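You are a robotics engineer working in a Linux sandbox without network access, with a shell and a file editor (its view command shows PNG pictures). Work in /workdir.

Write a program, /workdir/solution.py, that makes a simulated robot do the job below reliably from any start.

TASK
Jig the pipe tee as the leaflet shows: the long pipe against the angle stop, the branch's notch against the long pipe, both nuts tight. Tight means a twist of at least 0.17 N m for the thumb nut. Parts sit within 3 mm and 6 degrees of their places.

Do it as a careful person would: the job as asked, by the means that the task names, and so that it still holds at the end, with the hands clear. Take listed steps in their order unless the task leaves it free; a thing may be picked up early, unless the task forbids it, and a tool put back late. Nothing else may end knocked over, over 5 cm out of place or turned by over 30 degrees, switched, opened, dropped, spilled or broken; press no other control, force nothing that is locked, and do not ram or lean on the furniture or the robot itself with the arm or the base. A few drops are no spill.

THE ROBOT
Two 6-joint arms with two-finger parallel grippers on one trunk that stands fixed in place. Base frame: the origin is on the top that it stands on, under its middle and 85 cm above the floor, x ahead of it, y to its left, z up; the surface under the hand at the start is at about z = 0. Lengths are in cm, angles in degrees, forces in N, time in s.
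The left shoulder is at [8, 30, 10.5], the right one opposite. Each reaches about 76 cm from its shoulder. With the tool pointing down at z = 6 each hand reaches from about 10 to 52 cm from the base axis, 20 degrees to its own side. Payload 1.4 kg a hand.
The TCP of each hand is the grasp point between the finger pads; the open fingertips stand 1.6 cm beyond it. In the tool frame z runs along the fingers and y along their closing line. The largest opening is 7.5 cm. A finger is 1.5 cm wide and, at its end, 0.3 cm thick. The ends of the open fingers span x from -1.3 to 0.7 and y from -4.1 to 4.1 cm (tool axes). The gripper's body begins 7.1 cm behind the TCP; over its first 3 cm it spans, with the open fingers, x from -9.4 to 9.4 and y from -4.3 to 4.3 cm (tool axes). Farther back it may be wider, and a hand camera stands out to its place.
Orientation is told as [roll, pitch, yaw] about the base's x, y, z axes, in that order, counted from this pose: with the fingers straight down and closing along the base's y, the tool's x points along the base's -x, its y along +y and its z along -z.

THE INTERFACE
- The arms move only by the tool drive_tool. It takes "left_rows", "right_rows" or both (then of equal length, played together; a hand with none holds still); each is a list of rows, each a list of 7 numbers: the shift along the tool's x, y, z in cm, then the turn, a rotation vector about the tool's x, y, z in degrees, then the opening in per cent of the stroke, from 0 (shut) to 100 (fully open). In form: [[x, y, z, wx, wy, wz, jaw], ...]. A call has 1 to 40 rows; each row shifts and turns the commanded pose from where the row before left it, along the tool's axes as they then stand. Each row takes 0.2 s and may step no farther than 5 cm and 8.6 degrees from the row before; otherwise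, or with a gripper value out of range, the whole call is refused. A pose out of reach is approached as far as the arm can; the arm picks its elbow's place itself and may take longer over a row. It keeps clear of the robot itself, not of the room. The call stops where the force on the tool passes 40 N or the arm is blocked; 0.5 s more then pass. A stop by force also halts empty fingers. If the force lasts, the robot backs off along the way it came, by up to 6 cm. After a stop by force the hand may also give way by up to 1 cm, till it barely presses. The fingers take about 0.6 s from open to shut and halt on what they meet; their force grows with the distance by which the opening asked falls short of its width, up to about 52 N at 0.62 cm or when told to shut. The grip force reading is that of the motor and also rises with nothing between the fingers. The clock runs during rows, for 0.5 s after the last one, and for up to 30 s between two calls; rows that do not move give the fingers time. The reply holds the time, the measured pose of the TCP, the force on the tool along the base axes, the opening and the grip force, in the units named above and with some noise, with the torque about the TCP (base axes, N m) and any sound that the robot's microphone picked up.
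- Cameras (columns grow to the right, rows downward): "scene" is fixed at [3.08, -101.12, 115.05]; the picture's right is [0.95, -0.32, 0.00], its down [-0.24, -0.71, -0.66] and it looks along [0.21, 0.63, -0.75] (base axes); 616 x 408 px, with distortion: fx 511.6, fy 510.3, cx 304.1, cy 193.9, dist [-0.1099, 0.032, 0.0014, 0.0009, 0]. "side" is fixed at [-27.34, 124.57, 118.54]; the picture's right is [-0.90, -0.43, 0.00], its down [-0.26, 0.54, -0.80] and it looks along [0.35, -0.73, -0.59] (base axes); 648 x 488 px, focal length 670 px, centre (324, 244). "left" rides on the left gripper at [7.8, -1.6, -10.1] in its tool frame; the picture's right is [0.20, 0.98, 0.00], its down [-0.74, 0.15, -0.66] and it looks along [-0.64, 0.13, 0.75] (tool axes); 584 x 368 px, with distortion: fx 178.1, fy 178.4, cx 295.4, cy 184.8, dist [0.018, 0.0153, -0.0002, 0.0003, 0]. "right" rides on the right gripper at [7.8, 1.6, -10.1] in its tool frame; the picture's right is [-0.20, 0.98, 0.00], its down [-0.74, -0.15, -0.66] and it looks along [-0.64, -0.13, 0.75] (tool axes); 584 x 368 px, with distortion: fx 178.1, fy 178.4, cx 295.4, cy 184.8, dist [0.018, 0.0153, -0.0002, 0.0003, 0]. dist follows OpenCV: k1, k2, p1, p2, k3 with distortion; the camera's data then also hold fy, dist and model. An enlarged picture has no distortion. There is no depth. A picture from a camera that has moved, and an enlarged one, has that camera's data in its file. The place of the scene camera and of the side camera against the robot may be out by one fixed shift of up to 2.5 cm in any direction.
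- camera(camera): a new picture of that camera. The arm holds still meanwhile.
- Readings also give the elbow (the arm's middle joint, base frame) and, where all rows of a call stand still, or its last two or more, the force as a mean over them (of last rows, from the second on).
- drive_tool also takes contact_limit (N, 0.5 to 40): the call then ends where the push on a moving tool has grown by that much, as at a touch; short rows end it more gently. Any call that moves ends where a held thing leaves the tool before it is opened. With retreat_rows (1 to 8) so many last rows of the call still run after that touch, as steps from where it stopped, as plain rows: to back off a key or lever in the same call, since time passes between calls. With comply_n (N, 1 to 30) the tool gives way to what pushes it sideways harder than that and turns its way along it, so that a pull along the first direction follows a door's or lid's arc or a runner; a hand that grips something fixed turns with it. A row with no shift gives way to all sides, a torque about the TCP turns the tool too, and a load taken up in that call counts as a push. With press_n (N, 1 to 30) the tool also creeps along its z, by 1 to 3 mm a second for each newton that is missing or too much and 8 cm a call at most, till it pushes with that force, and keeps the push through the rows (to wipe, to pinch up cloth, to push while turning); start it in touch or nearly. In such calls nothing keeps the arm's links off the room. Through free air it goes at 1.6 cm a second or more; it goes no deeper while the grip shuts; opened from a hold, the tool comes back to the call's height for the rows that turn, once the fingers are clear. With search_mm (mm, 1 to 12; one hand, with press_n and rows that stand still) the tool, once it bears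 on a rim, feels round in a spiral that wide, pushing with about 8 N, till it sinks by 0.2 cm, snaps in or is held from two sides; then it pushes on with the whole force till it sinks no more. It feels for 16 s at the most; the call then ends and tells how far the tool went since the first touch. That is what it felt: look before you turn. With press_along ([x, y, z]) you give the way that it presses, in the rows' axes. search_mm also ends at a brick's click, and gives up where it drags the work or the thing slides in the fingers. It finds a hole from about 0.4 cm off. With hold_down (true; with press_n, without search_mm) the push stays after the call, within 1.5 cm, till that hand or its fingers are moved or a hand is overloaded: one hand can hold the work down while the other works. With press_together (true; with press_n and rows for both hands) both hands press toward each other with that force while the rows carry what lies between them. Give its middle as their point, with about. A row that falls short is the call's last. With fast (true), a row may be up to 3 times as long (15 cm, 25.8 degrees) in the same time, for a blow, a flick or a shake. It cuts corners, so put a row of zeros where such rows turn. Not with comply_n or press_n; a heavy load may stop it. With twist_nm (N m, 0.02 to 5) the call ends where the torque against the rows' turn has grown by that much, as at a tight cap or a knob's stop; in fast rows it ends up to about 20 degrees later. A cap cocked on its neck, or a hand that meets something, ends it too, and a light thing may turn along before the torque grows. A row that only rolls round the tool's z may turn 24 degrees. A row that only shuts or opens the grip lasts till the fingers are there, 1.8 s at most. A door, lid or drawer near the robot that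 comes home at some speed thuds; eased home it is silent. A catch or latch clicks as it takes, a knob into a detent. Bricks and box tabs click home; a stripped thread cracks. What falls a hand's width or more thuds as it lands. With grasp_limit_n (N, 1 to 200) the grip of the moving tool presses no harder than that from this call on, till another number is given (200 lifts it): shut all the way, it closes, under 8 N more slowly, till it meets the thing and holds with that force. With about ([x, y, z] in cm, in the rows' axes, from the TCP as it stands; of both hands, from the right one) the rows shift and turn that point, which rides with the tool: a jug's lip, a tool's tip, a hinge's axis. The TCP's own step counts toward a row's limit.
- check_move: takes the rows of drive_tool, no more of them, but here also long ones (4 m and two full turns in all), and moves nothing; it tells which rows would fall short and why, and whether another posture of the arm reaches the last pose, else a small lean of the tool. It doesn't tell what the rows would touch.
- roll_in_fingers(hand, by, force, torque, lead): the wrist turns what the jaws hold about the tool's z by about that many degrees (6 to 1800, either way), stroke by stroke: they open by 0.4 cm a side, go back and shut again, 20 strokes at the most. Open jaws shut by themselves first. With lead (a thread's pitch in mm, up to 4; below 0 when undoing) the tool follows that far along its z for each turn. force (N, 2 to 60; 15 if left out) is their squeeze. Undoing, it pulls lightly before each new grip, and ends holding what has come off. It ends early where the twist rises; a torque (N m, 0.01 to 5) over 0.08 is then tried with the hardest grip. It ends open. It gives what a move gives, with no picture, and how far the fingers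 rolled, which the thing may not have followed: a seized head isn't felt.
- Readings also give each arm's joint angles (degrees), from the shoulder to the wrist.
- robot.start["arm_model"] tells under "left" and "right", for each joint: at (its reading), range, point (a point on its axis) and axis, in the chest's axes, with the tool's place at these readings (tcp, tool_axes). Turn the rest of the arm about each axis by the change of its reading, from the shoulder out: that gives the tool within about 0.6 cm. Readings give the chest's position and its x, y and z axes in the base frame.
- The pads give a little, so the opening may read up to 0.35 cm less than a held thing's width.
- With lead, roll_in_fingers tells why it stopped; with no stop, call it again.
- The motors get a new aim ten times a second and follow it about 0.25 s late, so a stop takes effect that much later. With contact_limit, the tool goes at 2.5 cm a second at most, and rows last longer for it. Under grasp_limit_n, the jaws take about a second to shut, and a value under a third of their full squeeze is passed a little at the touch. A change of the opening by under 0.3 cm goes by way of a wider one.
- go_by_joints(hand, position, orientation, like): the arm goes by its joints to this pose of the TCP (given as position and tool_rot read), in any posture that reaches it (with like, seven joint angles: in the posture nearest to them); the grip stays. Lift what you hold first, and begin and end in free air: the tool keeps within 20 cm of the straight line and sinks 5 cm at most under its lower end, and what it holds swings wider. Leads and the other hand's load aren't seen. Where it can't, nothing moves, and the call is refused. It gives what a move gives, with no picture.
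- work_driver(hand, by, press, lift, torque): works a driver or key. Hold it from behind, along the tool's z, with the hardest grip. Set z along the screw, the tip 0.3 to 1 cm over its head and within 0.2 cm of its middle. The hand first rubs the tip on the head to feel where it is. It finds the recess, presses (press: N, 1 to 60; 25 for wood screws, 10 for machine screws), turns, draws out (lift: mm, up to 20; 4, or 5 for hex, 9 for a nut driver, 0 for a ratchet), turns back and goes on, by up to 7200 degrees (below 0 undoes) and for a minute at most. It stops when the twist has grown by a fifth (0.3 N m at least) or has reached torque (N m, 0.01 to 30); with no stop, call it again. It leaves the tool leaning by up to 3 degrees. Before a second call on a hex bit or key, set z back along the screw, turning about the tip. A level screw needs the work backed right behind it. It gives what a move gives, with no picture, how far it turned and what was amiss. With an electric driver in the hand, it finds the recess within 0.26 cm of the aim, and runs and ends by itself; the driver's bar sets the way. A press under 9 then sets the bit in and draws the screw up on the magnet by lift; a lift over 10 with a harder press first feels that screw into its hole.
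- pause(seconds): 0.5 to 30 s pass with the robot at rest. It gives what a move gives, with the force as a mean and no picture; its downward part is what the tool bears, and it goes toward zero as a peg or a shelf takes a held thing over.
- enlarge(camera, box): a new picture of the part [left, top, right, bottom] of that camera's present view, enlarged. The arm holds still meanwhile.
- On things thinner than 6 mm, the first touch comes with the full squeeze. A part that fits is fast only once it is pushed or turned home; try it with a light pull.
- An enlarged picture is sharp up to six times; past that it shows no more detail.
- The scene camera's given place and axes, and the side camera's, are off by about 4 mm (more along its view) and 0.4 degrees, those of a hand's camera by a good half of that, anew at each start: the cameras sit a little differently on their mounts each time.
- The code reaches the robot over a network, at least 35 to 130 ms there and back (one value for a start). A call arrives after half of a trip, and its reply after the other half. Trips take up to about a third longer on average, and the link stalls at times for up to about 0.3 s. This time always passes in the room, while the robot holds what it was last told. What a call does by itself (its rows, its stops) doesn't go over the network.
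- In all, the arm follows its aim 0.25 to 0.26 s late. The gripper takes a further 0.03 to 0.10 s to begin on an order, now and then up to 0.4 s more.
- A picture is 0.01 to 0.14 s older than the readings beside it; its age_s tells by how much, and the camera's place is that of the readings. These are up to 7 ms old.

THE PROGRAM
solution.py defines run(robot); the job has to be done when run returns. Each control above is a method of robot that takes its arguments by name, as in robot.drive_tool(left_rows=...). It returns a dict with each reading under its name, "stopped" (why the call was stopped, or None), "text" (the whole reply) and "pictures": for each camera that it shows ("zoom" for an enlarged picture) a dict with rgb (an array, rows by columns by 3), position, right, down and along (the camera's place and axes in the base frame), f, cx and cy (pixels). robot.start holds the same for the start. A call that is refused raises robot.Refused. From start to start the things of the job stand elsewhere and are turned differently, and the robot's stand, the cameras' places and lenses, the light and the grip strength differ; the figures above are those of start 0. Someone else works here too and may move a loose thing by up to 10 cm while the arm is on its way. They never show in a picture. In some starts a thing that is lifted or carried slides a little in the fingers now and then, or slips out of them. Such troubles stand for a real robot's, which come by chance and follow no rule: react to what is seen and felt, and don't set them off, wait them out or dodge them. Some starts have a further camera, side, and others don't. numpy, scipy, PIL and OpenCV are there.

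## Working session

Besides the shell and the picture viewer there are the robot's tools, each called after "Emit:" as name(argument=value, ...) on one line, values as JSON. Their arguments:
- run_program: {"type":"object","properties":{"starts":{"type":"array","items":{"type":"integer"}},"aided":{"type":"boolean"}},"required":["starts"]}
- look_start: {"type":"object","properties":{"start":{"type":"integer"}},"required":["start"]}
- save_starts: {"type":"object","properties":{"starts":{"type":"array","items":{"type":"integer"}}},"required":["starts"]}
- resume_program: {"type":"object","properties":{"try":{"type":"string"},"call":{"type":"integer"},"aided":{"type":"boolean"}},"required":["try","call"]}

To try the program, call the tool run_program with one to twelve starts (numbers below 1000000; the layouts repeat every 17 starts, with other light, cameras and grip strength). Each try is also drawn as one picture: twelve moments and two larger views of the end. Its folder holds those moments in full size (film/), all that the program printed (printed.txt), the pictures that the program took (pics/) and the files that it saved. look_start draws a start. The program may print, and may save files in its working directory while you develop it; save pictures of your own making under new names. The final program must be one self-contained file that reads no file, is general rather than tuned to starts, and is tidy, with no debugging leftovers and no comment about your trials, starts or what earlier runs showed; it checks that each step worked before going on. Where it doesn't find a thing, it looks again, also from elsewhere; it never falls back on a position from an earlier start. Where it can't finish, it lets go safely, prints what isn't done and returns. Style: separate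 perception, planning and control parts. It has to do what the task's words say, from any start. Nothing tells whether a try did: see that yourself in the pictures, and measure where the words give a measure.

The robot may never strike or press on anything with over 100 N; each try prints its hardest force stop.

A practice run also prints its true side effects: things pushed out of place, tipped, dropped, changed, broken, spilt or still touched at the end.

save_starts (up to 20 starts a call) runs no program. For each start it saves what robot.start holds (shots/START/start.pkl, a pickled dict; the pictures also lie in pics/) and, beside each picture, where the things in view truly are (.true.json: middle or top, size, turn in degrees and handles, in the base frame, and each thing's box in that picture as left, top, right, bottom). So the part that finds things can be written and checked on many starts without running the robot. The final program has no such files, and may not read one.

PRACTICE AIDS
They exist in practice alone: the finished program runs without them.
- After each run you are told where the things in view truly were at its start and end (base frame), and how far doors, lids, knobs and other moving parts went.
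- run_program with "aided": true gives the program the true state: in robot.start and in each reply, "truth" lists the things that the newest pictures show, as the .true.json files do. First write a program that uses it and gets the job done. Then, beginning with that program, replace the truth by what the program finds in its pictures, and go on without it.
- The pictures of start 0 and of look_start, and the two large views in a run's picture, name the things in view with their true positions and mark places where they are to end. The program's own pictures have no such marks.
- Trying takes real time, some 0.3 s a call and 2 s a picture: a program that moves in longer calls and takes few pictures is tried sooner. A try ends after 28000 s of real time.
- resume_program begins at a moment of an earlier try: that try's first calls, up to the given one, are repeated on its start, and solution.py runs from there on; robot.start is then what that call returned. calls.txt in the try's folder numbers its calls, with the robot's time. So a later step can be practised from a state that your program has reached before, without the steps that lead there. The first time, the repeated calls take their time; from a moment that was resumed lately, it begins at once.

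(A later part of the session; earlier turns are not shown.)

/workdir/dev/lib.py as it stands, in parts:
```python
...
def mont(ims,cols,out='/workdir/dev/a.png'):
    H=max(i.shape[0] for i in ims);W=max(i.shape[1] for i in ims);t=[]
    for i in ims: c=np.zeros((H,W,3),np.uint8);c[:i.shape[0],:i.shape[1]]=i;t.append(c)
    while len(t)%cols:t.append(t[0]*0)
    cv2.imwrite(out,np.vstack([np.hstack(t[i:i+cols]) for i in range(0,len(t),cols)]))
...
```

Emit:
run_program(starts=[119,120,121,122,123,124,125,126,127,128,129])

```text
start 119: the program ran to its end; ended at 1146 s after 575 calls; force stops 0; side effects: none; picture: runs/034_start119/film.png
truly, at the start (base frame, cm): vee block middle [41.0, 26.0, 3.0], turned -90.0 degrees; vee block middle [41.5, 33.7, 2.1], turned -176.0 degrees; vee block middle [29.0, 26.0, 3.0], turned -90.0 degrees; angle stop middle [22.6, 26.0, 4.4], turned -90.0 degrees; locking pin middle [38.7, 9.2, 2.8], turned -23.0 degrees; locking pin middle [19.1, 8.2, 2.8], turned -180.0 degrees; long pipe middle [33.4, -38.0, 3.3], turned -98.0 degrees; notched branch pipe middle [37.9, -48.2, 3.3], turned -98.0 degrees; bridge clamp middle [19.9, -47.8, 2.6], turned -66.0 degrees; thumb nut middle [26.1, 18.5, 2.9], turned -171.0 degrees; thumb nut middle [21.3, 18.8, 2.9], turned -147.0 degrees; tooling board middle [32.5, 21.5, 1.1], turned -90.0 degrees; pipe board middle [32.7, -43.0, 1.2], turned -98.0 degrees; hollow metal block middle [59.2, -20.9, 5.6], turned -90.0 degrees; fixture plate middle [32.5, -9.0, 5.3], turned -90.0 degrees; steel base plate middle [59.4, -20.8, 0.4], turned -90.0 degrees
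truly, at the end (base frame, cm): vee block middle [37.5, -21.5, 3.9], turned 0.0 degrees; vee block middle [30.0, -9.0, 3.9], turned 90.0 degrees; vee block middle [37.5, -1.5, 3.9], turned 0.0 degrees; angle stop middle [37.5, 3.2, 5.3], turned 0.0 degrees; locking pin middle [40.0, 3.5, 4.4], turned -23.0 degrees; locking pin middle [35.0, 3.5, 4.4], turned 1.0 degrees; long pipe middle [37.5, -11.2, 6.5], turned 0.0 degrees; notched branch pipe middle [30.7, -9.0, 6.6], turned -90.0 degrees; bridge clamp middle [37.6, -16.4, 8.2], turned 0.0 degrees; thumb nut middle [35.0, -16.5, 10.1], turned -69.0 degrees; thumb nut middle [40.0, -16.5, 10.0], turned -68.0 degrees; axis far button middle [3.5, 61.2, 6.0], slid to -0.0 (shut 0.0, open 0.4); axis home button middle [3.5, 66.2, 6.0], slid to -0.0 (shut 0.0, open 0.4); pipe board middle [32.7, -43.0, 1.2], turned -98.0 degrees; steel test strip middle [28.0, -64.0, 0.3], turned -87.0 degrees; tooling board middle [32.5, 21.5, 1.1], turned -90.0 degrees
truly, parts that move: axis carriage slides from 0 (shut) to 1300 (open) mm: 0 at the start, 0 to 0 on the way, 0 at the end; emergency stop knob slides from 0 (shut) to 7 (open) mm: 0 at the start, 0 to 0 on the way, 0 at the end; axis far button slides from 0 (shut) to 4 (open) mm: -0 at the start, -0 to -0 on the way, -0 at the end; axis home button slides from 0 (shut) to 4 (open) mm: -0 at the start, -0 to -0 on the way, -0 at the end
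The tee is jigged and both nuts are tight.

start 120: the program ran to its end; ended at 2297 s after 1184 calls; force stops 0; side effects: none; picture: runs/034_start120/film.png
truly, at the start (base frame, cm): vee block middle [39.6, 47.2, 3.0], turned -79.0 degrees; vee block middle [33.7, 46.0, 3.0], turned -79.0 degrees; vee block middle [27.8, 44.9, 3.0], turned -79.0 degrees; angle stop middle [21.8, 45.2, 4.4], turned 104.0 degrees; locking pin middle [19.3, 24.2, 2.8], turned -166.0 degrees; locking pin middle [36.4, 24.0, 2.8], turned 154.0 degrees; long pipe middle [28.2, -19.9, 3.3], turned -78.0 degrees; notched branch pipe middle [36.0, -28.0, 3.3], turned -78.0 degrees; bridge clamp middle [31.4, -36.1, 1.0], turned 8.0 degrees; thumb nut middle [31.6, 36.9, 2.9], turned -150.0 degrees; thumb nut middle [23.9, 33.4, 2.9], turned -79.0 degrees; emergency stop knob middle [9.0, 68.4, 8.2], slid to 0.0 (shut 0.0, open 0.7); pipe board middle [29.3, -24.9, 1.2], turned -78.0 degrees; gas nozzle middle [51.3, -47.8, 2.7], turned -30.0 degrees; tooling board middle [32.1, 41.1, 1.1], turned -79.0 degrees; steel test strip middle [28.0, -49.0, 0.3], turned -87.0 degrees
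truly, at the end (base frame, cm): vee block middle [30.0, 6.0, 3.9], turned 90.0 degrees; vee block middle [37.5, -6.5, 3.9], turned 180.0 degrees; vee block middle [37.5, 13.5, 3.9], turned 180.0 degrees; angle stop middle [37.5, 18.2, 5.3], turned 0.0 degrees; locking pin middle [40.0, 18.5, 4.4], turned 0.0 degrees; locking pin middle [35.0, 18.5, 4.4], turned -121.0 degrees; long pipe middle [37.5, 3.8, 6.5], turned 0.0 degrees; notched branch pipe middle [30.5, 6.0, 6.6], turned -90.0 degrees; bridge clamp middle [37.5, -1.4, 8.2], turned 0.0 degrees; thumb nut middle [40.0, -1.5, 10.0], turned -86.0 degrees; thumb nut middle [35.0, -1.5, 10.1], turned -115.0 degrees; emergency stop knob middle [9.0, 68.4, 8.2], slid to 0.0 (shut 0.0, open 0.7); steel test strip middle [28.0, -49.0, 0.3], turned -87.0 degrees; tooling board middle [32.1, 41.1, 1.1], turned -79.0 degrees; steel test strip middle [27.5, -65.0, 0.3], turned -95.0 degrees; axis far button middle [3.5, 76.2, 6.0], slid to -0.0 (shut 0.0, open 0.4)
truly, parts that move: emergency stop knob slides from 0 (shut) to 7 (open) mm: 0 at the start, 0 to 0 on the way, 0 at the end; axis far button slides from 0 (shut) to 4 (open) mm: -0 at the start, -0 to -0 on the way, -0 at the end; axis carriage slides from 0 (shut) to 1300 (open) mm: 0 at the start, 0 to 0 on the way, 0 at the end
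While setting the first locking pin: the locking pin has slipped out of the fingers.
While setting the branch: the branch does not sit right.
While setting the branch: the branch does not sit right.
While setting the branch: the branch does not sit right.
While setting the branch: the branch does not sit right.
The tee is jigged and both nuts are tight.

start 121: the program ran to its end; ended at 1387 s after 676 calls; force stops 0; side effects: none; picture: runs/034_start121/film.png
truly, at the start (base frame, cm): vee block middle [39.6, 34.2, 3.0], turned -90.0 degrees; vee block middle [33.6, 34.2, 3.0], turned -90.0 degrees; vee block middle [27.6, 34.3, 3.0], turned -90.0 degrees; angle stop middle [21.2, 34.3, 4.4], turned -90.0 degrees; locking pin middle [35.3, 40.7, 2.8], turned 10.0 degrees; locking pin middle [24.0, 42.8, 2.8], turned 177.0 degrees; long pipe middle [27.2, -25.0, 3.3], turned -80.0 degrees; notched branch pipe middle [34.6, -33.4, 3.3], turned -80.0 degrees; bridge clamp middle [32.3, -41.5, 1.8], turned -39.0 degrees; thumb nut middle [36.9, 25.7, 2.9], turned 166.0 degrees; thumb nut middle [20.2, 21.1, 2.9], turned -73.0 degrees; tooling board middle [31.1, 29.7, 1.1], turned -90.0 degrees; pipe board middle [28.1, -30.0, 1.2], turned -80.0 degrees; gas nozzle middle [51.3, -52.8, 2.7], turned -30.0 degrees; hollow metal block middle [59.2, -10.9, 5.6], turned -90.0 degrees; steel test strip middle [28.0, -54.0, 0.3], turned -87.0 degrees
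truly, at the end (base frame, cm): vee block middle [30.0, 1.0, 3.9], turned 90.0 degrees; vee block middle [37.5, 8.5, 3.9], turned 180.0 degrees; vee block middle [37.5, -11.5, 3.9], turned 180.0 degrees; angle stop middle [37.5, 13.2, 5.3], turned 0.0 degrees; locking pin middle [35.0, 13.5, 4.4], turned 146.0 degrees; locking pin middle [40.0, 13.5, 4.4], turned -34.0 degrees; long pipe middle [37.5, -1.2, 6.5], turned 0.0 degrees; notched branch pipe middle [30.5, 1.0, 6.6], turned -90.0 degrees; bridge clamp middle [37.6, -6.4, 8.2], turned 0.0 degrees; thumb nut middle [40.0, -6.5, 10.0], turned -153.0 degrees; thumb nut middle [35.0, -6.5, 10.1], turned -79.0 degrees; emergency stop knob middle [9.0, 63.4, 8.2], slid to 0.0 (shut 0.0, open 0.7); steel test strip middle [28.0, -54.0, 0.3], turned -87.0 degrees; axis far button middle [3.5, 71.2, 6.0], slid to -0.0 (shut 0.0, open 0.4); tooling board middle [31.1, 29.7, 1.1], turned -90.0 degrees; pipe board middle [28.1, -30.1, 1.2], turned -80.0 degrees
truly, parts that move: emergency stop knob slides from 0 (shut) to 7 (open) mm: 0 at the start, 0 to 0 on the way, 0 at the end; axis far button slides from 0 (shut) to 4 (open) mm: -0 at the start, -0 to -0 on the way, -0 at the end; axis carriage slides from 0 (shut) to 1300 (open) mm: 0 at the start, 0 to 0 on the way, 0 at the end
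While setting the first locking pin: the locking pin has slipped out of the fingers.
The tee is jigged and both nuts are tight.

start 122: the program ran to its end; ended at 1272 s after 613 calls; force stops 0; side effects: none; picture: runs/034_start122/film.png
truly, at the start (base frame, cm): vee block middle [38.3, 22.7, 3.0], turned -107.0 degrees; vee block middle [32.5, 24.5, 3.0], turned -107.0 degrees; vee block middle [26.8, 26.2, 3.0], turned -107.0 degrees; angle stop middle [20.6, 28.0, 4.4], turned -107.0 degrees; locking pin middle [35.2, 12.7, 3.2], turned -107.0 degrees; locking pin middle [29.5, 14.4, 3.2], turned -107.0 degrees; long pipe middle [32.0, -37.3, 3.3], turned -97.0 degrees; notched branch pipe middle [36.7, -47.4, 3.3], turned -97.0 degrees; bridge clamp middle [19.3, -47.7, 2.6], turned -77.0 degrees; thumb nut middle [23.9, 13.9, 2.9], turned 66.0 degrees; thumb nut middle [17.5, 21.4, 2.9], turned 20.0 degrees; tooling board middle [28.8, 20.9, 1.1], turned -107.0 degrees; pipe board middle [31.4, -42.3, 1.2], turned -97.0 degrees; hollow metal block middle [59.2, -20.9, 5.6], turned -90.0 degrees; fixture plate middle [32.5, -9.0, 5.3], turned -90.0 degrees; steel base plate middle [59.4, -20.8, 0.4], turned -90.0 degrees
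truly, at the end (base frame, cm): vee block middle [37.5, -1.5, 3.9], turned 180.0 degrees; vee block middle [37.5, -21.5, 3.9], turned 180.0 degrees; vee block middle [30.0, -9.0, 3.9], turned 90.0 degrees; angle stop middle [37.5, 3.2, 5.3], turned 0.0 degrees; locking pin middle [40.0, 3.5, 4.4], turned -101.0 degrees; locking pin middle [35.0, 3.5, 4.4], turned 79.0 degrees; long pipe middle [37.5, -11.2, 6.5], turned 0.0 degrees; notched branch pipe middle [30.6, -9.0, 6.6], turned -90.0 degrees; bridge clamp middle [37.6, -16.4, 8.2], turned 0.0 degrees; thumb nut middle [35.0, -16.5, 10.1], turned 156.0 degrees; thumb nut middle [40.0, -16.5, 10.0], turned 176.0 degrees; emergency stop knob middle [9.0, 53.4, 8.2], slid to 0.0 (shut 0.0, open 0.7); axis far button middle [3.5, 61.2, 6.0], slid to -0.0 (shut 0.0, open 0.4); axis home button middle [3.5, 66.2, 6.0], slid to -0.0 (shut 0.0, open 0.4); pipe board middle [31.4, -42.3, 1.2], turned -97.0 degrees; steel test strip middle [28.0, -64.0, 0.3], turned -87.0 degrees
truly, parts that move: axis carriage slides from 0 (shut) to 1300 (open) mm: 0 at the start, 0 to 0 on the way, 0 at the end; emergency stop knob slides from 0 (shut) to 7 (open) mm: 0 at the start, 0 to 0 on the way, 0 at the end; axis far button slides from 0 (shut) to 4 (open) mm: -0 at the start, -0 to -0 on the way, -0 at the end; axis home button slides from 0 (shut) to 4 (open) mm: -0 at the start, -0 to -0 on the way, -0 at the end
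The tee is jigged and both nuts are tight.

start 123: the program ran to its end; ended at 1326 s after 673 calls; force stops 0; side effects: none; picture: runs/034_start123/film.png
truly, at the start (base frame, cm): vee block middle [38.3, 27.8, 3.0], turned -99.0 degrees; vee block middle [30.9, 9.6, 2.1], turned 8.0 degrees; vee block middle [26.5, 29.7, 3.0], turned -99.0 degrees; angle stop middle [20.2, 30.7, 4.4], turned -99.0 degrees; locking pin middle [39.2, 10.3, 2.8], turned -164.0 degrees; locking pin middle [19.3, 0.6, 2.8], turned -29.0 degrees; long pipe middle [31.7, -38.3, 3.3], turned -93.0 degrees; notched branch pipe middle [37.1, -48.1, 3.3], turned -93.0 degrees; bridge clamp middle [18.0, -46.8, 1.8], turned -32.0 degrees; thumb nut middle [32.1, 22.0, 2.9], turned 156.0 degrees; thumb nut middle [18.2, 22.4, 2.9], turned 135.0 degrees; tooling board middle [29.2, 24.7, 1.1], turned -99.0 degrees; pipe board middle [31.4, -43.4, 1.2], turned -93.0 degrees; hollow metal block middle [59.2, -20.9, 5.6], turned -90.0 degrees; fixture plate middle [32.5, -9.0, 5.3], turned -90.0 degrees; steel base plate middle [59.4, -20.8, 0.4], turned -90.0 degrees
truly, at the end (base frame, cm): vee block middle [37.5, -21.5, 3.9], turned 0.0 degrees; vee block middle [37.5, -1.5, 3.9], turned 0.0 degrees; vee block middle [30.0, -9.0, 3.9], turned 90.0 degrees; angle stop middle [37.6, 3.2, 5.3], turned 0.0 degrees; locking pin middle [35.0, 3.5, 4.4], turned -146.0 degrees; locking pin middle [40.0, 3.5, 4.4], turned 34.0 degrees; long pipe middle [37.5, -11.2, 6.5], turned 0.0 degrees; notched branch pipe middle [30.6, -9.0, 6.6], turned -90.0 degrees; bridge clamp middle [37.5, -16.4, 8.2], turned 0.0 degrees; thumb nut middle [35.0, -16.5, 10.1],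 turned -44.0 degrees; thumb nut middle [40.0, -16.5, 10.0], turned -78.0 degrees; emergency stop knob middle [9.0, 53.4, 8.2], slid to 0.0 (shut 0.0, open 0.7); pipe board middle [31.4, -43.4, 1.2], turned -93.0 degrees; steel test strip middle [28.0, -64.0, 0.3], turned -87.0 degrees; tooling board middle [29.2, 24.7, 1.1], turned -99.0 degrees; steel test strip middle [27.5, -80.0, 0.3], turned -95.0 degrees
truly, parts that move: axis carriage slides from 0 (shut) to 1300 (open) mm: 0 at the start, 0 to 0 on the way, 0 at the end; emergency stop knob slides from 0 (shut) to 7 (open) mm: 0 at the start, 0 to 0 on the way, 0 at the end; axis far button slides from 0 (shut) to 4 (open) mm: -0 at the start, -0 to -0 on the way, -0 at the end; axis home button slides from 0 (shut) to 4 (open) mm: -0 at the start, -0 to -0 on the way, -0 at the end
The tee is jigged and both nuts are tight.

start 124: the program ran to its end; ended at 1292 s after 659 calls; force stops 0; side effects: none; picture: runs/034_start124/film.png
truly, at the start (base frame, cm): vee block middle [38.3, 55.7, 3.0], turned -86.0 degrees; vee block middle [32.4, 63.8, 2.1], turned 4.0 degrees; vee block middle [26.3, 54.9, 3.0], turned -86.0 degrees; angle stop middle [19.9, 54.4, 4.4], turned -86.0 degrees; locking pin middle [21.8, 61.1, 2.8], turned -178.0 degrees; locking pin middle [19.3, 34.2, 2.8], turned 65.0 degrees; long pipe middle [33.8, -3.1, 3.3], turned -93.0 degrees; notched branch pipe middle [39.3, -12.9, 3.3], turned -93.0 degrees; bridge clamp middle [19.9, -9.1, 1.8], turned -144.0 degrees; thumb nut middle [26.1, 47.2, 2.9], turned 73.0 degrees; thumb nut middle [19.9, 44.5, 2.9], turned -169.0 degrees; gas nozzle middle [51.3, -32.8, 2.7], turned -30.0 degrees;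 steel test strip middle [28.0, -34.0, 0.3], turned -87.0 degrees; emergency stop knob middle [9.0, 83.4, 8.2], slid to 0.0 (shut 0.0, open 0.7); pipe board middle [33.6, -8.2, 1.2], turned -93.0 degrees; steel test strip middle [27.5, -50.0, 0.3], turned -95.0 degrees
truly, at the end (base frame, cm): vee block middle [37.5, 8.5, 3.9], turned 180.0 degrees; vee block middle [30.0, 21.0, 3.9], turned -90.0 degrees; vee block middle [37.5, 28.5, 3.9], turned 180.0 degrees; angle stop middle [37.5, 33.2, 5.3], turned 0.0 degrees; locking pin middle [35.0, 33.6, 4.4], turned -34.0 degrees; locking pin middle [40.0, 33.6, 4.4], turned 169.0 degrees; long pipe middle [37.5, 18.9, 6.5], turned 0.0 degrees; notched branch pipe middle [30.7, 21.0, 6.6], turned -90.0 degrees; bridge clamp middle [37.6, 13.5, 8.2], turned 0.0 degrees; thumb nut middle [40.0, 13.5, 10.0], turned 60.0 degrees; thumb nut middle [35.0, 13.5, 10.1], turned -172.0 degrees; steel test strip middle [27.5, -50.0, 0.3], turned -95.0 degrees; steel test strip middle [28.0, -34.0, 0.3], turned -87.0 degrees; tooling board middle [30.1, 50.6, 1.1], turned -86.0 degrees; emergency stop knob middle [9.0, 83.4, 8.2], slid to 0.0 (shut 0.0, open 0.7); torch trigger middle [43.9, -63.5, 5.3], slid to -0.0 (shut 0.0, open 0.3)
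truly, parts that move: emergency stop knob slides from 0 (shut) to 7 (open) mm: 0 at the start, 0 to 0 on the way, 0 at the end; axis far button slides from 0 (shut) to 4 (open) mm: -0 at the start, -0 to -0 on the way, -0 at the end; torch trigger slides from 0 (shut) to 3 (open) mm: -0 at the start, -0 to -0 on the way, -0 at the end
While setting the branch: the branch pipe is not where it was.
While setting the bridge clamp: the bridge clamp met something on its way down.
The tee is jigged and both nuts are tight.

start 125: the program ran to its end; ended at 1524 s after 741 calls; force stops 0; side effects: none; picture: runs/034_start125/film.png
truly, at the start (base frame, cm): vee block middle [41.0, 31.0, 3.0], turned -90.0 degrees; vee block middle [35.0, 31.0, 3.0], turned -90.0 degrees; vee block middle [27.5, 42.3, 1.4], turned 176.0 degrees; angle stop middle [22.6, 31.0, 4.4], turned -90.0 degrees; locking pin middle [41.0, 20.5, 3.2], turned -90.0 degrees; locking pin middle [36.8, 38.2, 2.8], turned 179.0 degrees; long pipe middle [26.2, -30.3, 3.3], turned -94.0 degrees; notched branch pipe middle [31.5, -40.1, 3.3], turned -94.0 degrees; bridge clamp middle [19.4, -45.2, 1.8], turned -124.0 degrees; thumb nut middle [32.6, 24.0, 2.9], turned 69.0 degrees; thumb nut middle [29.8, 19.0, 2.9], turned 23.0 degrees; tooling board middle [32.5, 26.5, 1.1], turned -90.0 degrees; pipe board middle [25.9, -35.3, 1.2], turned -94.0 degrees; hollow metal block middle [59.2, -15.9, 5.6], turned -90.0 degrees; steel base plate middle [59.4, -15.8, 0.4], turned -90.0 degrees; fixture plate middle [32.5, -4.0, 5.3], turned -90.0 degrees
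truly, at the end (base frame, cm): vee block middle [37.5, -16.5, 3.9], turned 0.0 degrees; vee block middle [37.5, 3.5, 3.9], turned 0.0 degrees; vee block middle [30.0, -4.0, 3.9], turned -90.0 degrees; angle stop middle [37.6, 8.2, 5.3], turned 0.0 degrees; locking pin middle [40.0, 8.5, 4.4], turned -93.0 degrees; locking pin middle [35.0, 8.5, 4.4], turned -79.0 degrees; long pipe middle [37.5, -6.2, 6.5], turned 0.0 degrees; notched branch pipe middle [30.7, -4.0, 6.6], turned -90.0 degrees; bridge clamp middle [37.5, -11.4, 8.2], turned 0.0 degrees; thumb nut middle [40.0, -11.5, 10.0], turned -169.0 degrees; thumb nut middle [35.0, -11.5, 10.1], turned 89.0 degrees; emergency stop knob middle [9.0, 58.4, 8.2], slid to 0.0 (shut 0.0, open 0.7); axis far button middle [3.5, 66.2, 6.0], slid to -0.0 (shut 0.0, open 0.4); axis home button middle [3.5, 71.2, 6.0], slid to -0.0 (shut 0.0, open 0.4); pipe board middle [25.9, -35.3, 1.2], turned -94.0 degrees; steel test strip middle [28.0, -59.0, 0.3], turned -87.0 degrees
truly, parts that move: emergency stop knob slides from 0 (shut) to 7 (open) mm: 0 at the start, 0 to 0 on the way, 0 at the end; axis far button slides from 0 (shut) to 4 (open) mm: -0 at the start, -0 to -0 on the way, -0 at the end; axis home button slides from 0 (shut) to 4 (open) mm: -0 at the start, -0 to -0 on the way, -0 at the end; axis carriage slides from 0 (shut) to 1300 (open) mm: 0 at the start, 0 to 0 on the way, 0 at the end
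While setting the branch's vee block: the vee block is not where it was.
While setting the branch's vee block: the fingers met something on their way around the vee block.
While setting the branch's vee block: the fingers met something on their way around the vee block.
While setting the long pipe: the long pipe seems to be out of reach.
The tee is jigged and both nuts are tight.

start 126: the program ran to its end; ended at 1251 s after 622 calls; force stops 0; side effects: none; picture: runs/034_start126/film.png
truly, at the start (base frame, cm): vee block middle [35.6, 49.3, 3.0], turned -89.0 degrees; vee block middle [29.6, 49.1, 3.0], turned -89.0 degrees; vee block middle [23.6, 49.0, 3.0], turned -89.0 degrees; angle stop middle [17.2, 48.9, 4.4], turned -89.0 degrees; locking pin middle [39.7, 29.4, 2.8], turned 61.0 degrees; locking pin middle [18.0, 18.4, 2.8], turned -57.0 degrees; long pipe middle [32.8, -15.0, 3.3], turned -89.0 degrees; notched branch pipe middle [39.0, -24.3, 3.3], turned -89.0 degrees; bridge clamp middle [26.3, -32.5, 1.3], turned 75.0 degrees; thumb nut middle [23.8, 38.5, 2.9], turned -89.0 degrees; thumb nut middle [19.3, 39.0, 2.9], turned -172.0 degrees; pipe board middle [33.0, -20.1, 1.2], turned -89.0 degrees; tooling board middle [27.2, 44.6, 1.1], turned -89.0 degrees; gas nozzle middle [51.3, -42.8, 2.7], turned -30.0 degrees; emergency stop knob middle [9.0, 73.4, 8.2], slid to 0.0 (shut 0.0, open 0.7); steel test strip middle [28.0, -44.0, 0.3], turned -87.0 degrees
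truly, at the end (base frame, cm): vee block middle [37.5, -1.5, 3.9], turned 180.0 degrees; vee block middle [37.5, 18.5, 3.9], turned 180.0 degrees; vee block middle [30.0, 11.0, 3.9], turned 90.0 degrees; angle stop middle [37.5, 23.2, 5.3], turned 0.0 degrees; locking pin middle [35.0, 23.5, 4.4], turned 43.0 degrees; locking pin middle [40.0, 23.5, 4.4], turned -165.0 degrees; long pipe middle [37.5, 8.8, 6.6], turned 0.0 degrees; notched branch pipe middle [30.6, 11.0, 6.6], turned -90.0 degrees; bridge clamp middle [37.6, 3.6, 8.2], turned 180.0 degrees; thumb nut middle [35.0, 3.5, 10.1], turned 13.0 degrees; thumb nut middle [40.0, 3.5, 10.0], turned 147.0 degrees; tooling board middle [27.2, 44.6, 1.1], turned -89.0 degrees; emergency stop knob middle [9.0, 73.4, 8.2], slid to 0.0 (shut 0.0, open 0.7); steel test strip middle [28.0, -44.0, 0.3], turned -87.0 degrees; steel test strip middle [27.5, -60.0, 0.3], turned -95.0 degrees; axis far button middle [3.5, 81.2, 6.0], slid to -0.0 (shut 0.0, open 0.4)
truly, parts that move: emergency stop knob slides from 0 (shut) to 7 (open) mm: 0 at the start, 0 to 0 on the way, 0 at the end; axis far button slides from 0 (shut) to 4 (open) mm: -0 at the start, -0 to -0 on the way, -0 at the end; axis carriage slides from 0 (shut) to 1300 (open) mm: 0 at the start, 0 to 0 on the way, 0 at the end
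While setting the vee block behind the studs: the vee block has slipped out of the fingers.
The tee is jigged and both nuts are tight.

start 127: the program ran to its end; ended at 1613 s after 767 calls; force stops 0; side effects: none; picture: runs/034_start127/film.png
truly, at the start (base frame, cm): vee block middle [37.7, 36.4, 1.4], turned 172.0 degrees; vee block middle [35.0, 26.0, 3.0], turned -90.0 degrees; vee block middle [27.2, 33.6, 2.1], turned -177.0 degrees; angle stop middle [22.6, 26.0, 4.4], turned -90.0 degrees; locking pin middle [34.3, 10.2, 2.8], turned 8.0 degrees; locking pin middle [19.3, 9.3, 2.8], turned -154.0 degrees; long pipe middle [34.0, -33.7, 3.3], turned -88.0 degrees; notched branch pipe middle [40.2, -43.0, 3.3], turned -88.0 degrees; bridge clamp middle [20.7, -42.8, 1.8], turned 36.0 degrees; thumb nut middle [31.0, 18.1, 2.9], turned -158.0 degrees; thumb nut middle [23.1, 17.4, 2.9], turned -139.0 degrees; pipe board middle [34.2, -38.8, 1.2], turned -88.0 degrees; tooling board middle [32.5, 21.5, 1.1], turned -90.0 degrees; hollow metal block middle [59.2, -20.9, 5.6], turned -90.0 degrees; fixture plate middle [32.5, -9.0, 5.3], turned -90.0 degrees; steel base plate middle [59.4, -20.8, 0.4], turned -90.0 degrees
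truly, at the end (base frame, cm): vee block middle [30.0, -9.0, 3.9], turned 90.0 degrees; vee block middle [37.5, -1.5, 3.9], turned 180.0 degrees; vee block middle [37.5, -21.5, 3.9], turned 0.0 degrees; angle stop middle [37.5, 3.2, 5.3], turned 0.0 degrees; locking pin middle [40.0, 3.5, 4.4], turned -125.0 degrees; locking pin middle [35.0, 3.5, 4.4], turned -19.0 degrees; long pipe middle [37.5, -11.2, 6.5], turned 0.0 degrees; notched branch pipe middle [30.7, -9.0, 6.6], turned -90.0 degrees; bridge clamp middle [37.5, -16.4, 8.2], turned 180.0 degrees; thumb nut middle [35.0, -16.5, 10.1], turned -180.0 degrees; thumb nut middle [40.0, -16.5, 10.0], turned -21.0 degrees; emergency stop knob middle [9.0, 53.4, 8.2], slid to 0.0 (shut 0.0, open 0.7); axis far button middle [3.5, 61.2, 6.0], slid to -0.0 (shut 0.0, open 0.4); axis home button middle [3.5, 66.2, 6.0], slid to -0.0 (shut 0.0, open 0.4); steel test strip middle [28.0, -64.0, 0.3], turned -87.0 degrees; pipe board middle [34.2, -38.8, 1.2], turned -88.0 degrees
truly, parts that move: axis carriage slides from 0 (shut) to 1300 (open) mm: 0 at the start, 0 to 0 on the way, 0 at the end; emergency stop knob slides from 0 (shut) to 7 (open) mm: 0 at the start, 0 to 0 on the way, 0 at the end; axis far button slides from 0 (shut) to 4 (open) mm: -0 at the start, -0 to -0 on the way, -0 at the end; axis home button slides from 0 (shut) to 4 (open) mm: -0 at the start, -0 to -0 on the way, -0 at the end
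While setting the angle stop: the angle stop has slipped out of the fingers.
While setting the bridge clamp: the bridge clamp is not where it was.
While setting the bridge clamp: the bridge clamp is not where it was.
While setting the bridge clamp: the bridge clamp is not where it was.
While setting the second thumb nut: the thumb nut is not where it was.
The tee is jigged and both nuts are tight.

start 128: the program ran to its end; ended at 1379 s after 692 calls; force stops 0; side effects: none; picture: runs/034_start128/film.png
truly, at the start (base frame, cm): vee block middle [36.4, 35.0, 3.0], turned -84.0 degrees; vee block middle [39.3, 43.9, 2.1], turned -2.0 degrees; vee block middle [19.3, 42.7, 2.1], turned -180.0 degrees; angle stop middle [18.1, 33.2, 4.4], turned -84.0 degrees; locking pin middle [31.4, 24.1, 3.2], turned -154.0 degrees; locking pin middle [29.6, 43.0, 2.8], turned -62.0 degrees; long pipe middle [34.7, -26.3, 3.3], turned -100.0 degrees; notched branch pipe middle [38.9, -36.6, 3.3], turned -100.0 degrees; bridge clamp middle [20.2, -32.5, 1.8], turned 19.0 degrees; thumb nut middle [26.6, 24.2, 2.9], turned 50.0 degrees; thumb nut middle [19.6, 22.8, 2.9], turned -84.0 degrees; pipe board middle [33.9, -31.3, 1.2], turned -100.0 degrees; emergency stop knob middle [9.0, 63.4, 8.2], slid to 0.0 (shut 0.0, open 0.7); tooling board middle [28.4, 29.7, 1.1], turned -84.0 degrees; gas nozzle middle [51.3, -52.8, 2.7], turned -30.0 degrees; hollow metal block middle [59.2, -10.9, 5.6], turned -90.0 degrees
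truly, at the end (base frame, cm): vee block middle [37.5, 8.5, 3.9], turned 180.0 degrees; vee block middle [37.5, -11.5, 3.9], turned 0.0 degrees; vee block middle [30.0, 1.0, 3.9], turned 90.0 degrees; angle stop middle [37.5, 13.2, 5.3], turned 0.0 degrees; locking pin middle [40.0, 13.5, 4.4], turned -170.0 degrees; locking pin middle [35.0, 13.5, 4.4], turned 39.0 degrees; long pipe middle [37.5, -1.2, 6.5], turned 0.0 degrees; notched branch pipe middle [30.6, 1.0, 6.6], turned -90.0 degrees; bridge clamp middle [37.5, -6.4, 8.2], turned 180.0 degrees; thumb nut middle [35.0, -6.5, 10.1], turned -177.0 degrees; thumb nut middle [40.0, -6.5, 10.0], turned -52.0 degrees; steel test strip middle [28.0, -54.0, 0.3], turned -87.0 degrees; tooling board middle [28.4, 29.7, 1.1], turned -84.0 degrees; axis home button middle [3.5, 76.2, 6.0], slid to -0.0 (shut 0.0, open 0.4); pipe board middle [33.9, -31.3, 1.2], turned -100.0 degrees; steel test strip middle [27.5, -70.0, 0.3], turned -95.0 degrees
truly, parts that move: emergency stop knob slides from 0 (shut) to 7 (open) mm: 0 at the start, 0 to 0 on the way, 0 at the end; axis home button slides from 0 (shut) to 4 (open) mm: -0 at the start, -0 to -0 on the way, -0 at the end; axis far button slides from 0 (shut) to 4 (open) mm: -0 at the start, -0 to -0 on the way, -0 at the end; axis carriage slides from 0 (shut) to 1300 (open) mm: 0 at the start, 0 to 0 on the way, 0 at the end
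The tee is jigged and both nuts are tight.

start 129: the program ran to its end; ended at 1155 s after 601 calls; force stops 0; side effects: none; picture: runs/034_start129/film.png
truly, at the start (base frame, cm): vee block middle [38.9, 73.0, 3.0], turned -72.0 degrees; vee block middle [33.2, 71.2, 3.0], turned -72.0 degrees; vee block middle [27.5, 69.3, 3.0], turned -72.0 degrees; angle stop middle [21.4, 67.4, 4.4], turned -72.0 degrees; locking pin middle [30.6, 54.0, 2.8], turned 118.0 degrees; locking pin middle [38.7, 48.8, 2.8], turned -178.0 degrees; long pipe middle [23.9, 5.8, 3.3], turned -79.0 degrees; notched branch pipe middle [31.5, -2.4, 3.3], turned -79.0 degrees; bridge clamp middle [18.6, -10.0, 1.8], turned 101.0 degrees; thumb nut middle [34.4, 64.2, 2.9], turned -43.0 degrees; thumb nut middle [25.0, 57.5, 2.9], turned -72.0 degrees; gas nozzle middle [51.3, -22.8, 2.7], turned -30.0 degrees; steel test strip middle [28.0, -24.0, 0.3], turned -87.0 degrees; steel test strip middle [27.5, -40.0, 0.3], turned -95.0 degrees; welding torch middle [54.9, -43.3, 2.7], turned -30.0 degrees; torch trigger middle [43.9, -53.5, 5.3], slid to -0.0 (shut 0.0, open 0.3)
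truly, at the end (base frame, cm): vee block middle [30.0, 31.0, 3.9], turned 90.0 degrees; vee block middle [37.5, 18.5, 3.9], turned 180.0 degrees; vee block middle [37.5, 38.5, 3.9], turned 180.0 degrees; angle stop middle [37.5, 43.2, 5.3], turned 0.0 degrees; locking pin middle [35.0, 43.5, 4.4], turned -94.0 degrees; locking pin middle [40.0, 43.5, 4.4], turned 149.0 degrees; long pipe middle [37.5, 28.8, 6.5], turned 0.0 degrees; notched branch pipe middle [30.7, 31.0, 6.6], turned -90.0 degrees; bridge clamp middle [37.5, 23.6, 8.2], turned 180.0 degrees; thumb nut middle [40.0, 23.5, 10.0], turned 10.0 degrees; thumb nut middle [35.0, 23.5, 10.1], turned -40.0 degrees; steel test strip middle [27.5, -40.0, 0.3], turned -95.0 degrees; steel test strip middle [28.0, -24.0, 0.3], turned -87.0 degrees; fixture plate middle [32.5, 31.0, 5.3], turned -90.0 degrees; tooling board middle [32.2, 66.1, 1.1], turned -72.0 degrees; torch trigger middle [43.9, -53.5, 5.3], slid to -0.0 (shut 0.0, open 0.3)
truly, parts that move: torch trigger slides from 0 (shut) to 3 (open) mm: -0 at the start, -0 to -0 on the way, -0 at the end; emergency stop knob slides from 0 (shut) to 7 (open) mm: 0 at the start, 0 to 0 on the way, 0 at the end; axis far button slides from 0 (shut) to 4 (open) mm: -0 at the start, -0 to -0 on the way, -0 at the end; axis carriage slides from 0 (shut) to 1300 (open) mm: 0 at the start, 0 to 0 on the way, 0 at the end
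While setting the bridge clamp: the bridge clamp met something on its way down.
The tee is jigged and both nuts are tight.
```

```bash
cd /workdir; ls runs/034_start120 runs/034_start120/film; ls runs/034_start120/pics | wc -l; tail -5 runs/034_start120/calls.txt | cut -c1-300; grep -c . runs/034_start120/calls.txt; cmp solution.py versions/v1.py && echo same
```

```text
runs/034_start120:
calls.txt
film
film.png
pics
printed.txt
solution.py

runs/034_start120/film:
00_0s.png
01_63s.png
02_105s.png
03_196s.png
04_359s.png
05_550s.png
06_762s.png
07_1050s.png
08_1297s.png
09_1609s.png
10_1882s.png
11_2297s.png
674
1180 2283.5 s drive_tool
1181 2283.6 s enlarge
1182 2283.7 s enlarge
1183 2292.7 s drive_tool
1184 2296.9 s drive_tool
1184
same
```

View /workdir/runs/034_start120/film.png

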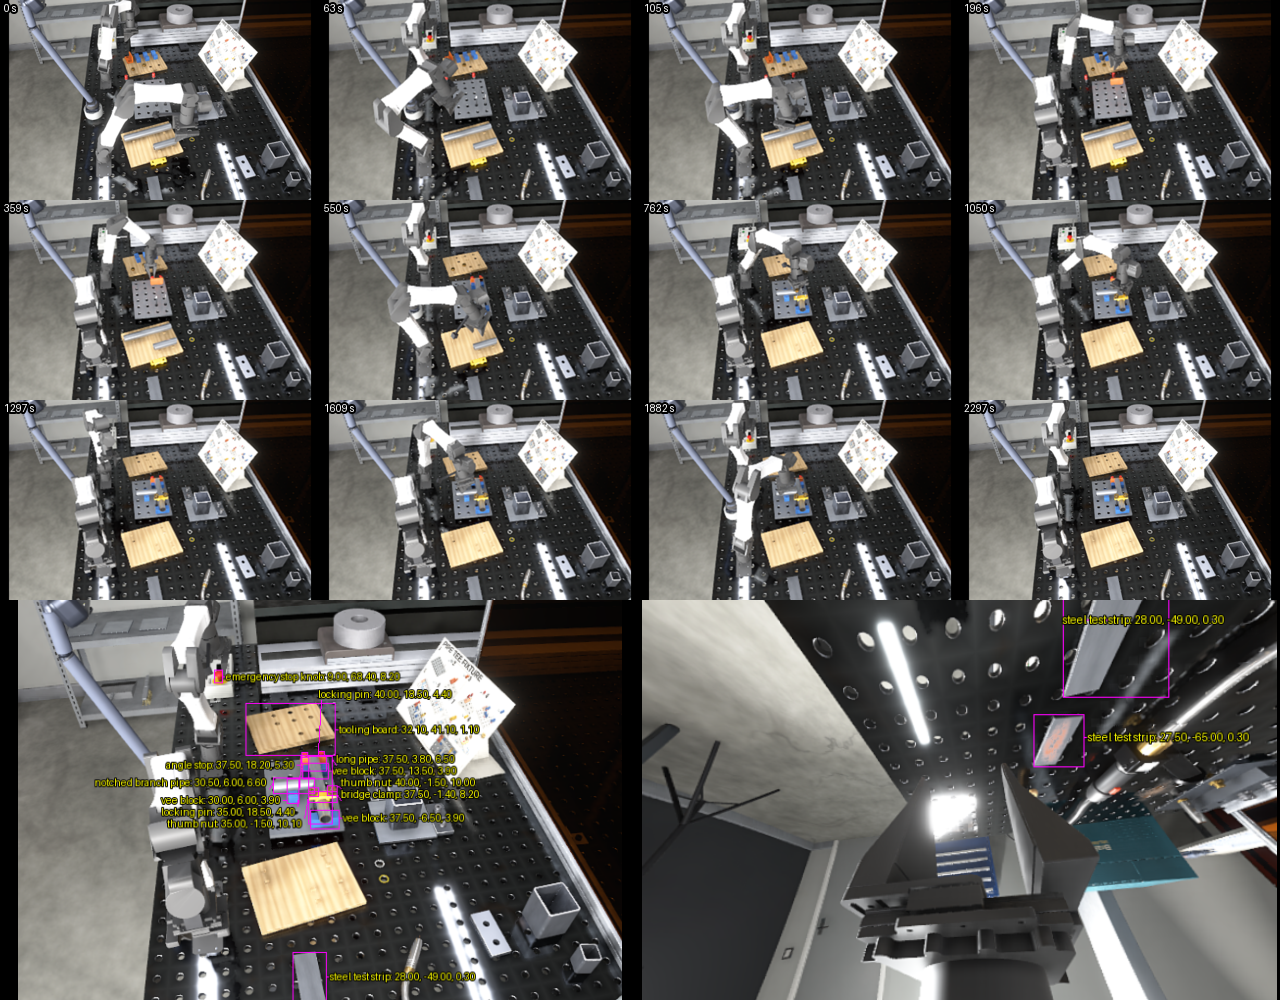

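```bash
cd /workdir && ls runs/034_start120/pics | tail -12; cat runs/034_start120/pics/$(ls runs/034_start120/pics | grep json | tail -1) | head -c 600; echo; cat dev/lib.py | head -60; for s in 119 120 121 122 123 124 125 126 127 128 129; do echo -n "$s: "; ls runs/034_start$s/pics | grep png | tail -4 | tr '\n' ' '; echo; done
```

```text
980_zoom.json
980_zoom.png
983_zoom.json
983_zoom.png
994_zoom.json
994_zoom.png
995_zoom.json
995_zoom.png
997_zoom.json
997_zoom.png
998_zoom.json
998_zoom.png
{"position": [46.83, 7.71, 22.01], "right": [0.7652, -0.5684, 0.3024], "down": [-0.4777, -0.1861, 0.8586], "along": [-0.4317, -0.8015, -0.4139], "f": 355.4, "cx": 545.9, "cy": 355.8, "age_s": 0.026}
import sys,glob,pickle,json,time
sys.path[:0]=['/workdir/dev']
_src=''.join(open(f).read() for f in sorted(glob.glob('/workdir/src/[a-z]_*.py')))
open('/workdir/dev/_all.py','w').write(_src+'\ndef note(*a): pass\n')
from _all import *
np.set_printoptions(precision=2,suppress=True,linewidth=170)
def draw(view,items,sc=1.5,solids=(),img=None):
    im=cv2.resize((view.rgb[...,::-1]*255).astype(np.uint8),None,fx=sc,fy=sc,interpolation=cv2.INTER_CUBIC) if img is None else img
    for it in items:
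        shape,pose=it[:2];col=it[2] if len(it)>2 else (0,255,0)
        eye=apply(inverse(pose),view.eye);p=shape.samples(eye)[0];k=view.in_sight(apply(pose,p))
        for s in shape.screens: k[k]=~s.blocks(eye,p[k])
        for u in view.project(apply(pose,p[k]))[0]: cv2.circle(im,tuple(np.round(((u+.5)*sc-.5)*16).astype(int)),14,col,-1,cv2.LINE_AA,4)
    for s in solids:
        u,d=view.project(s.corners)
        if d.min()>.5: cv2.polylines(im,[cv2.convexHull(np.round(((u+.5)*sc-.5)*16).astype(np.int32))],True,(255,0,255),1,cv2.LINE_AA,4)
    return im
def mont(ims,cols,out='/workdir/dev/a.png'):
    H=max(i.shape[0] for i in ims);W=max(i.shape[1] for i in ims);t=[]
    for i in ims: c=np.zeros((H,W,3),np.uint8);c[:i.shape[0],:i.shape[1]]=i;t.append(c)
    while len(t)%cols:t.append(t[0]*0)
    cv2.imwrite(out,np.vstack([np.hstack(t[i:i+cols]) for i in range(0,len(t),cols)]))
def loadpic(path):
    d=json.load(open(path[:-4]+'.json'));d['rgb']=cv2.imread(path)[...,::-1].copy();return d
import os
def run_dir(s): return sorted(glob.glob(f'/workdir/runs/*_start{s}'))[-1]
def pic_of(d,call,calls):
    """picture taken by the call-th call (1-based)"""
    n=sum(1 for c in calls[:call] if c[0] in('camera','enlarge'))
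    fs=sorted((f for f in glob.glob(d+'/pics/*.png') if not os.path.basename(f).startswith('000')),key=lambda f:int(os.path.basename(f).split('_')[0]))
    return loadpic(fs[n-1])
def view_of(d,meta,calls): return View(pic_of(d,meta['call'],calls),meta['pose'],[Solid(c).at(meta['pose']) for c in meta['riders']])
119: 622_zoom.png 623_zoom.png 625_zoom.png 626_zoom.png 
120: 994_zoom.png 995_zoom.png 997_zoom.png 998_zoom.png 
121: 727_zoom.png 728_zoom.png 730_zoom.png 731_zoom.png 
122: 663_zoom.png 664_zoom.png 666_zoom.png 667_zoom.png 
123: 724_zoom.png 725_zoom.png 727_zoom.png 728_zoom.png 
124: 708_zoom.png 709_zoom.png 711_zoom.png 712_zoom.png 
125: 795_zoom.png 796_zoom.png 798_zoom.png 799_zoom.png 
126: 671_zoom.png 672_zoom.png 674_zoom.png 675_zoom.png 
127: 820_zoom.png 821_zoom.png 823_zoom.png 824_zoom.png 
128: 745_zoom.png 746_zoom.png 748_zoom.png 749_zoom.png 
129: 649_zoom.png 650_zoom.png 652_zoom.png 653_zoom.png 
```

```bash
cd /workdir && cat > dev/last.py <<'EOF'
from lib import *
ims=[]
for d in sorted(glob.glob('/workdir/runs/'+sys.argv[1])):
    fs=sorted(glob.glob(d+'/pics/*.png'),key=lambda f:int(os.path.basename(f).split('_')[0]))
    im=cv2.imread(fs[-2]);im=cv2.resize(im,(500,315),interpolation=cv2.INTER_AREA)
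    cv2.putText(im,d.split('start')[-1],(5,22),0,0.8,(0,255,0),2);ims.append(im)
mont(ims,3)
EOF
python dev/last.py '034*'
```

```text
(no output)
```

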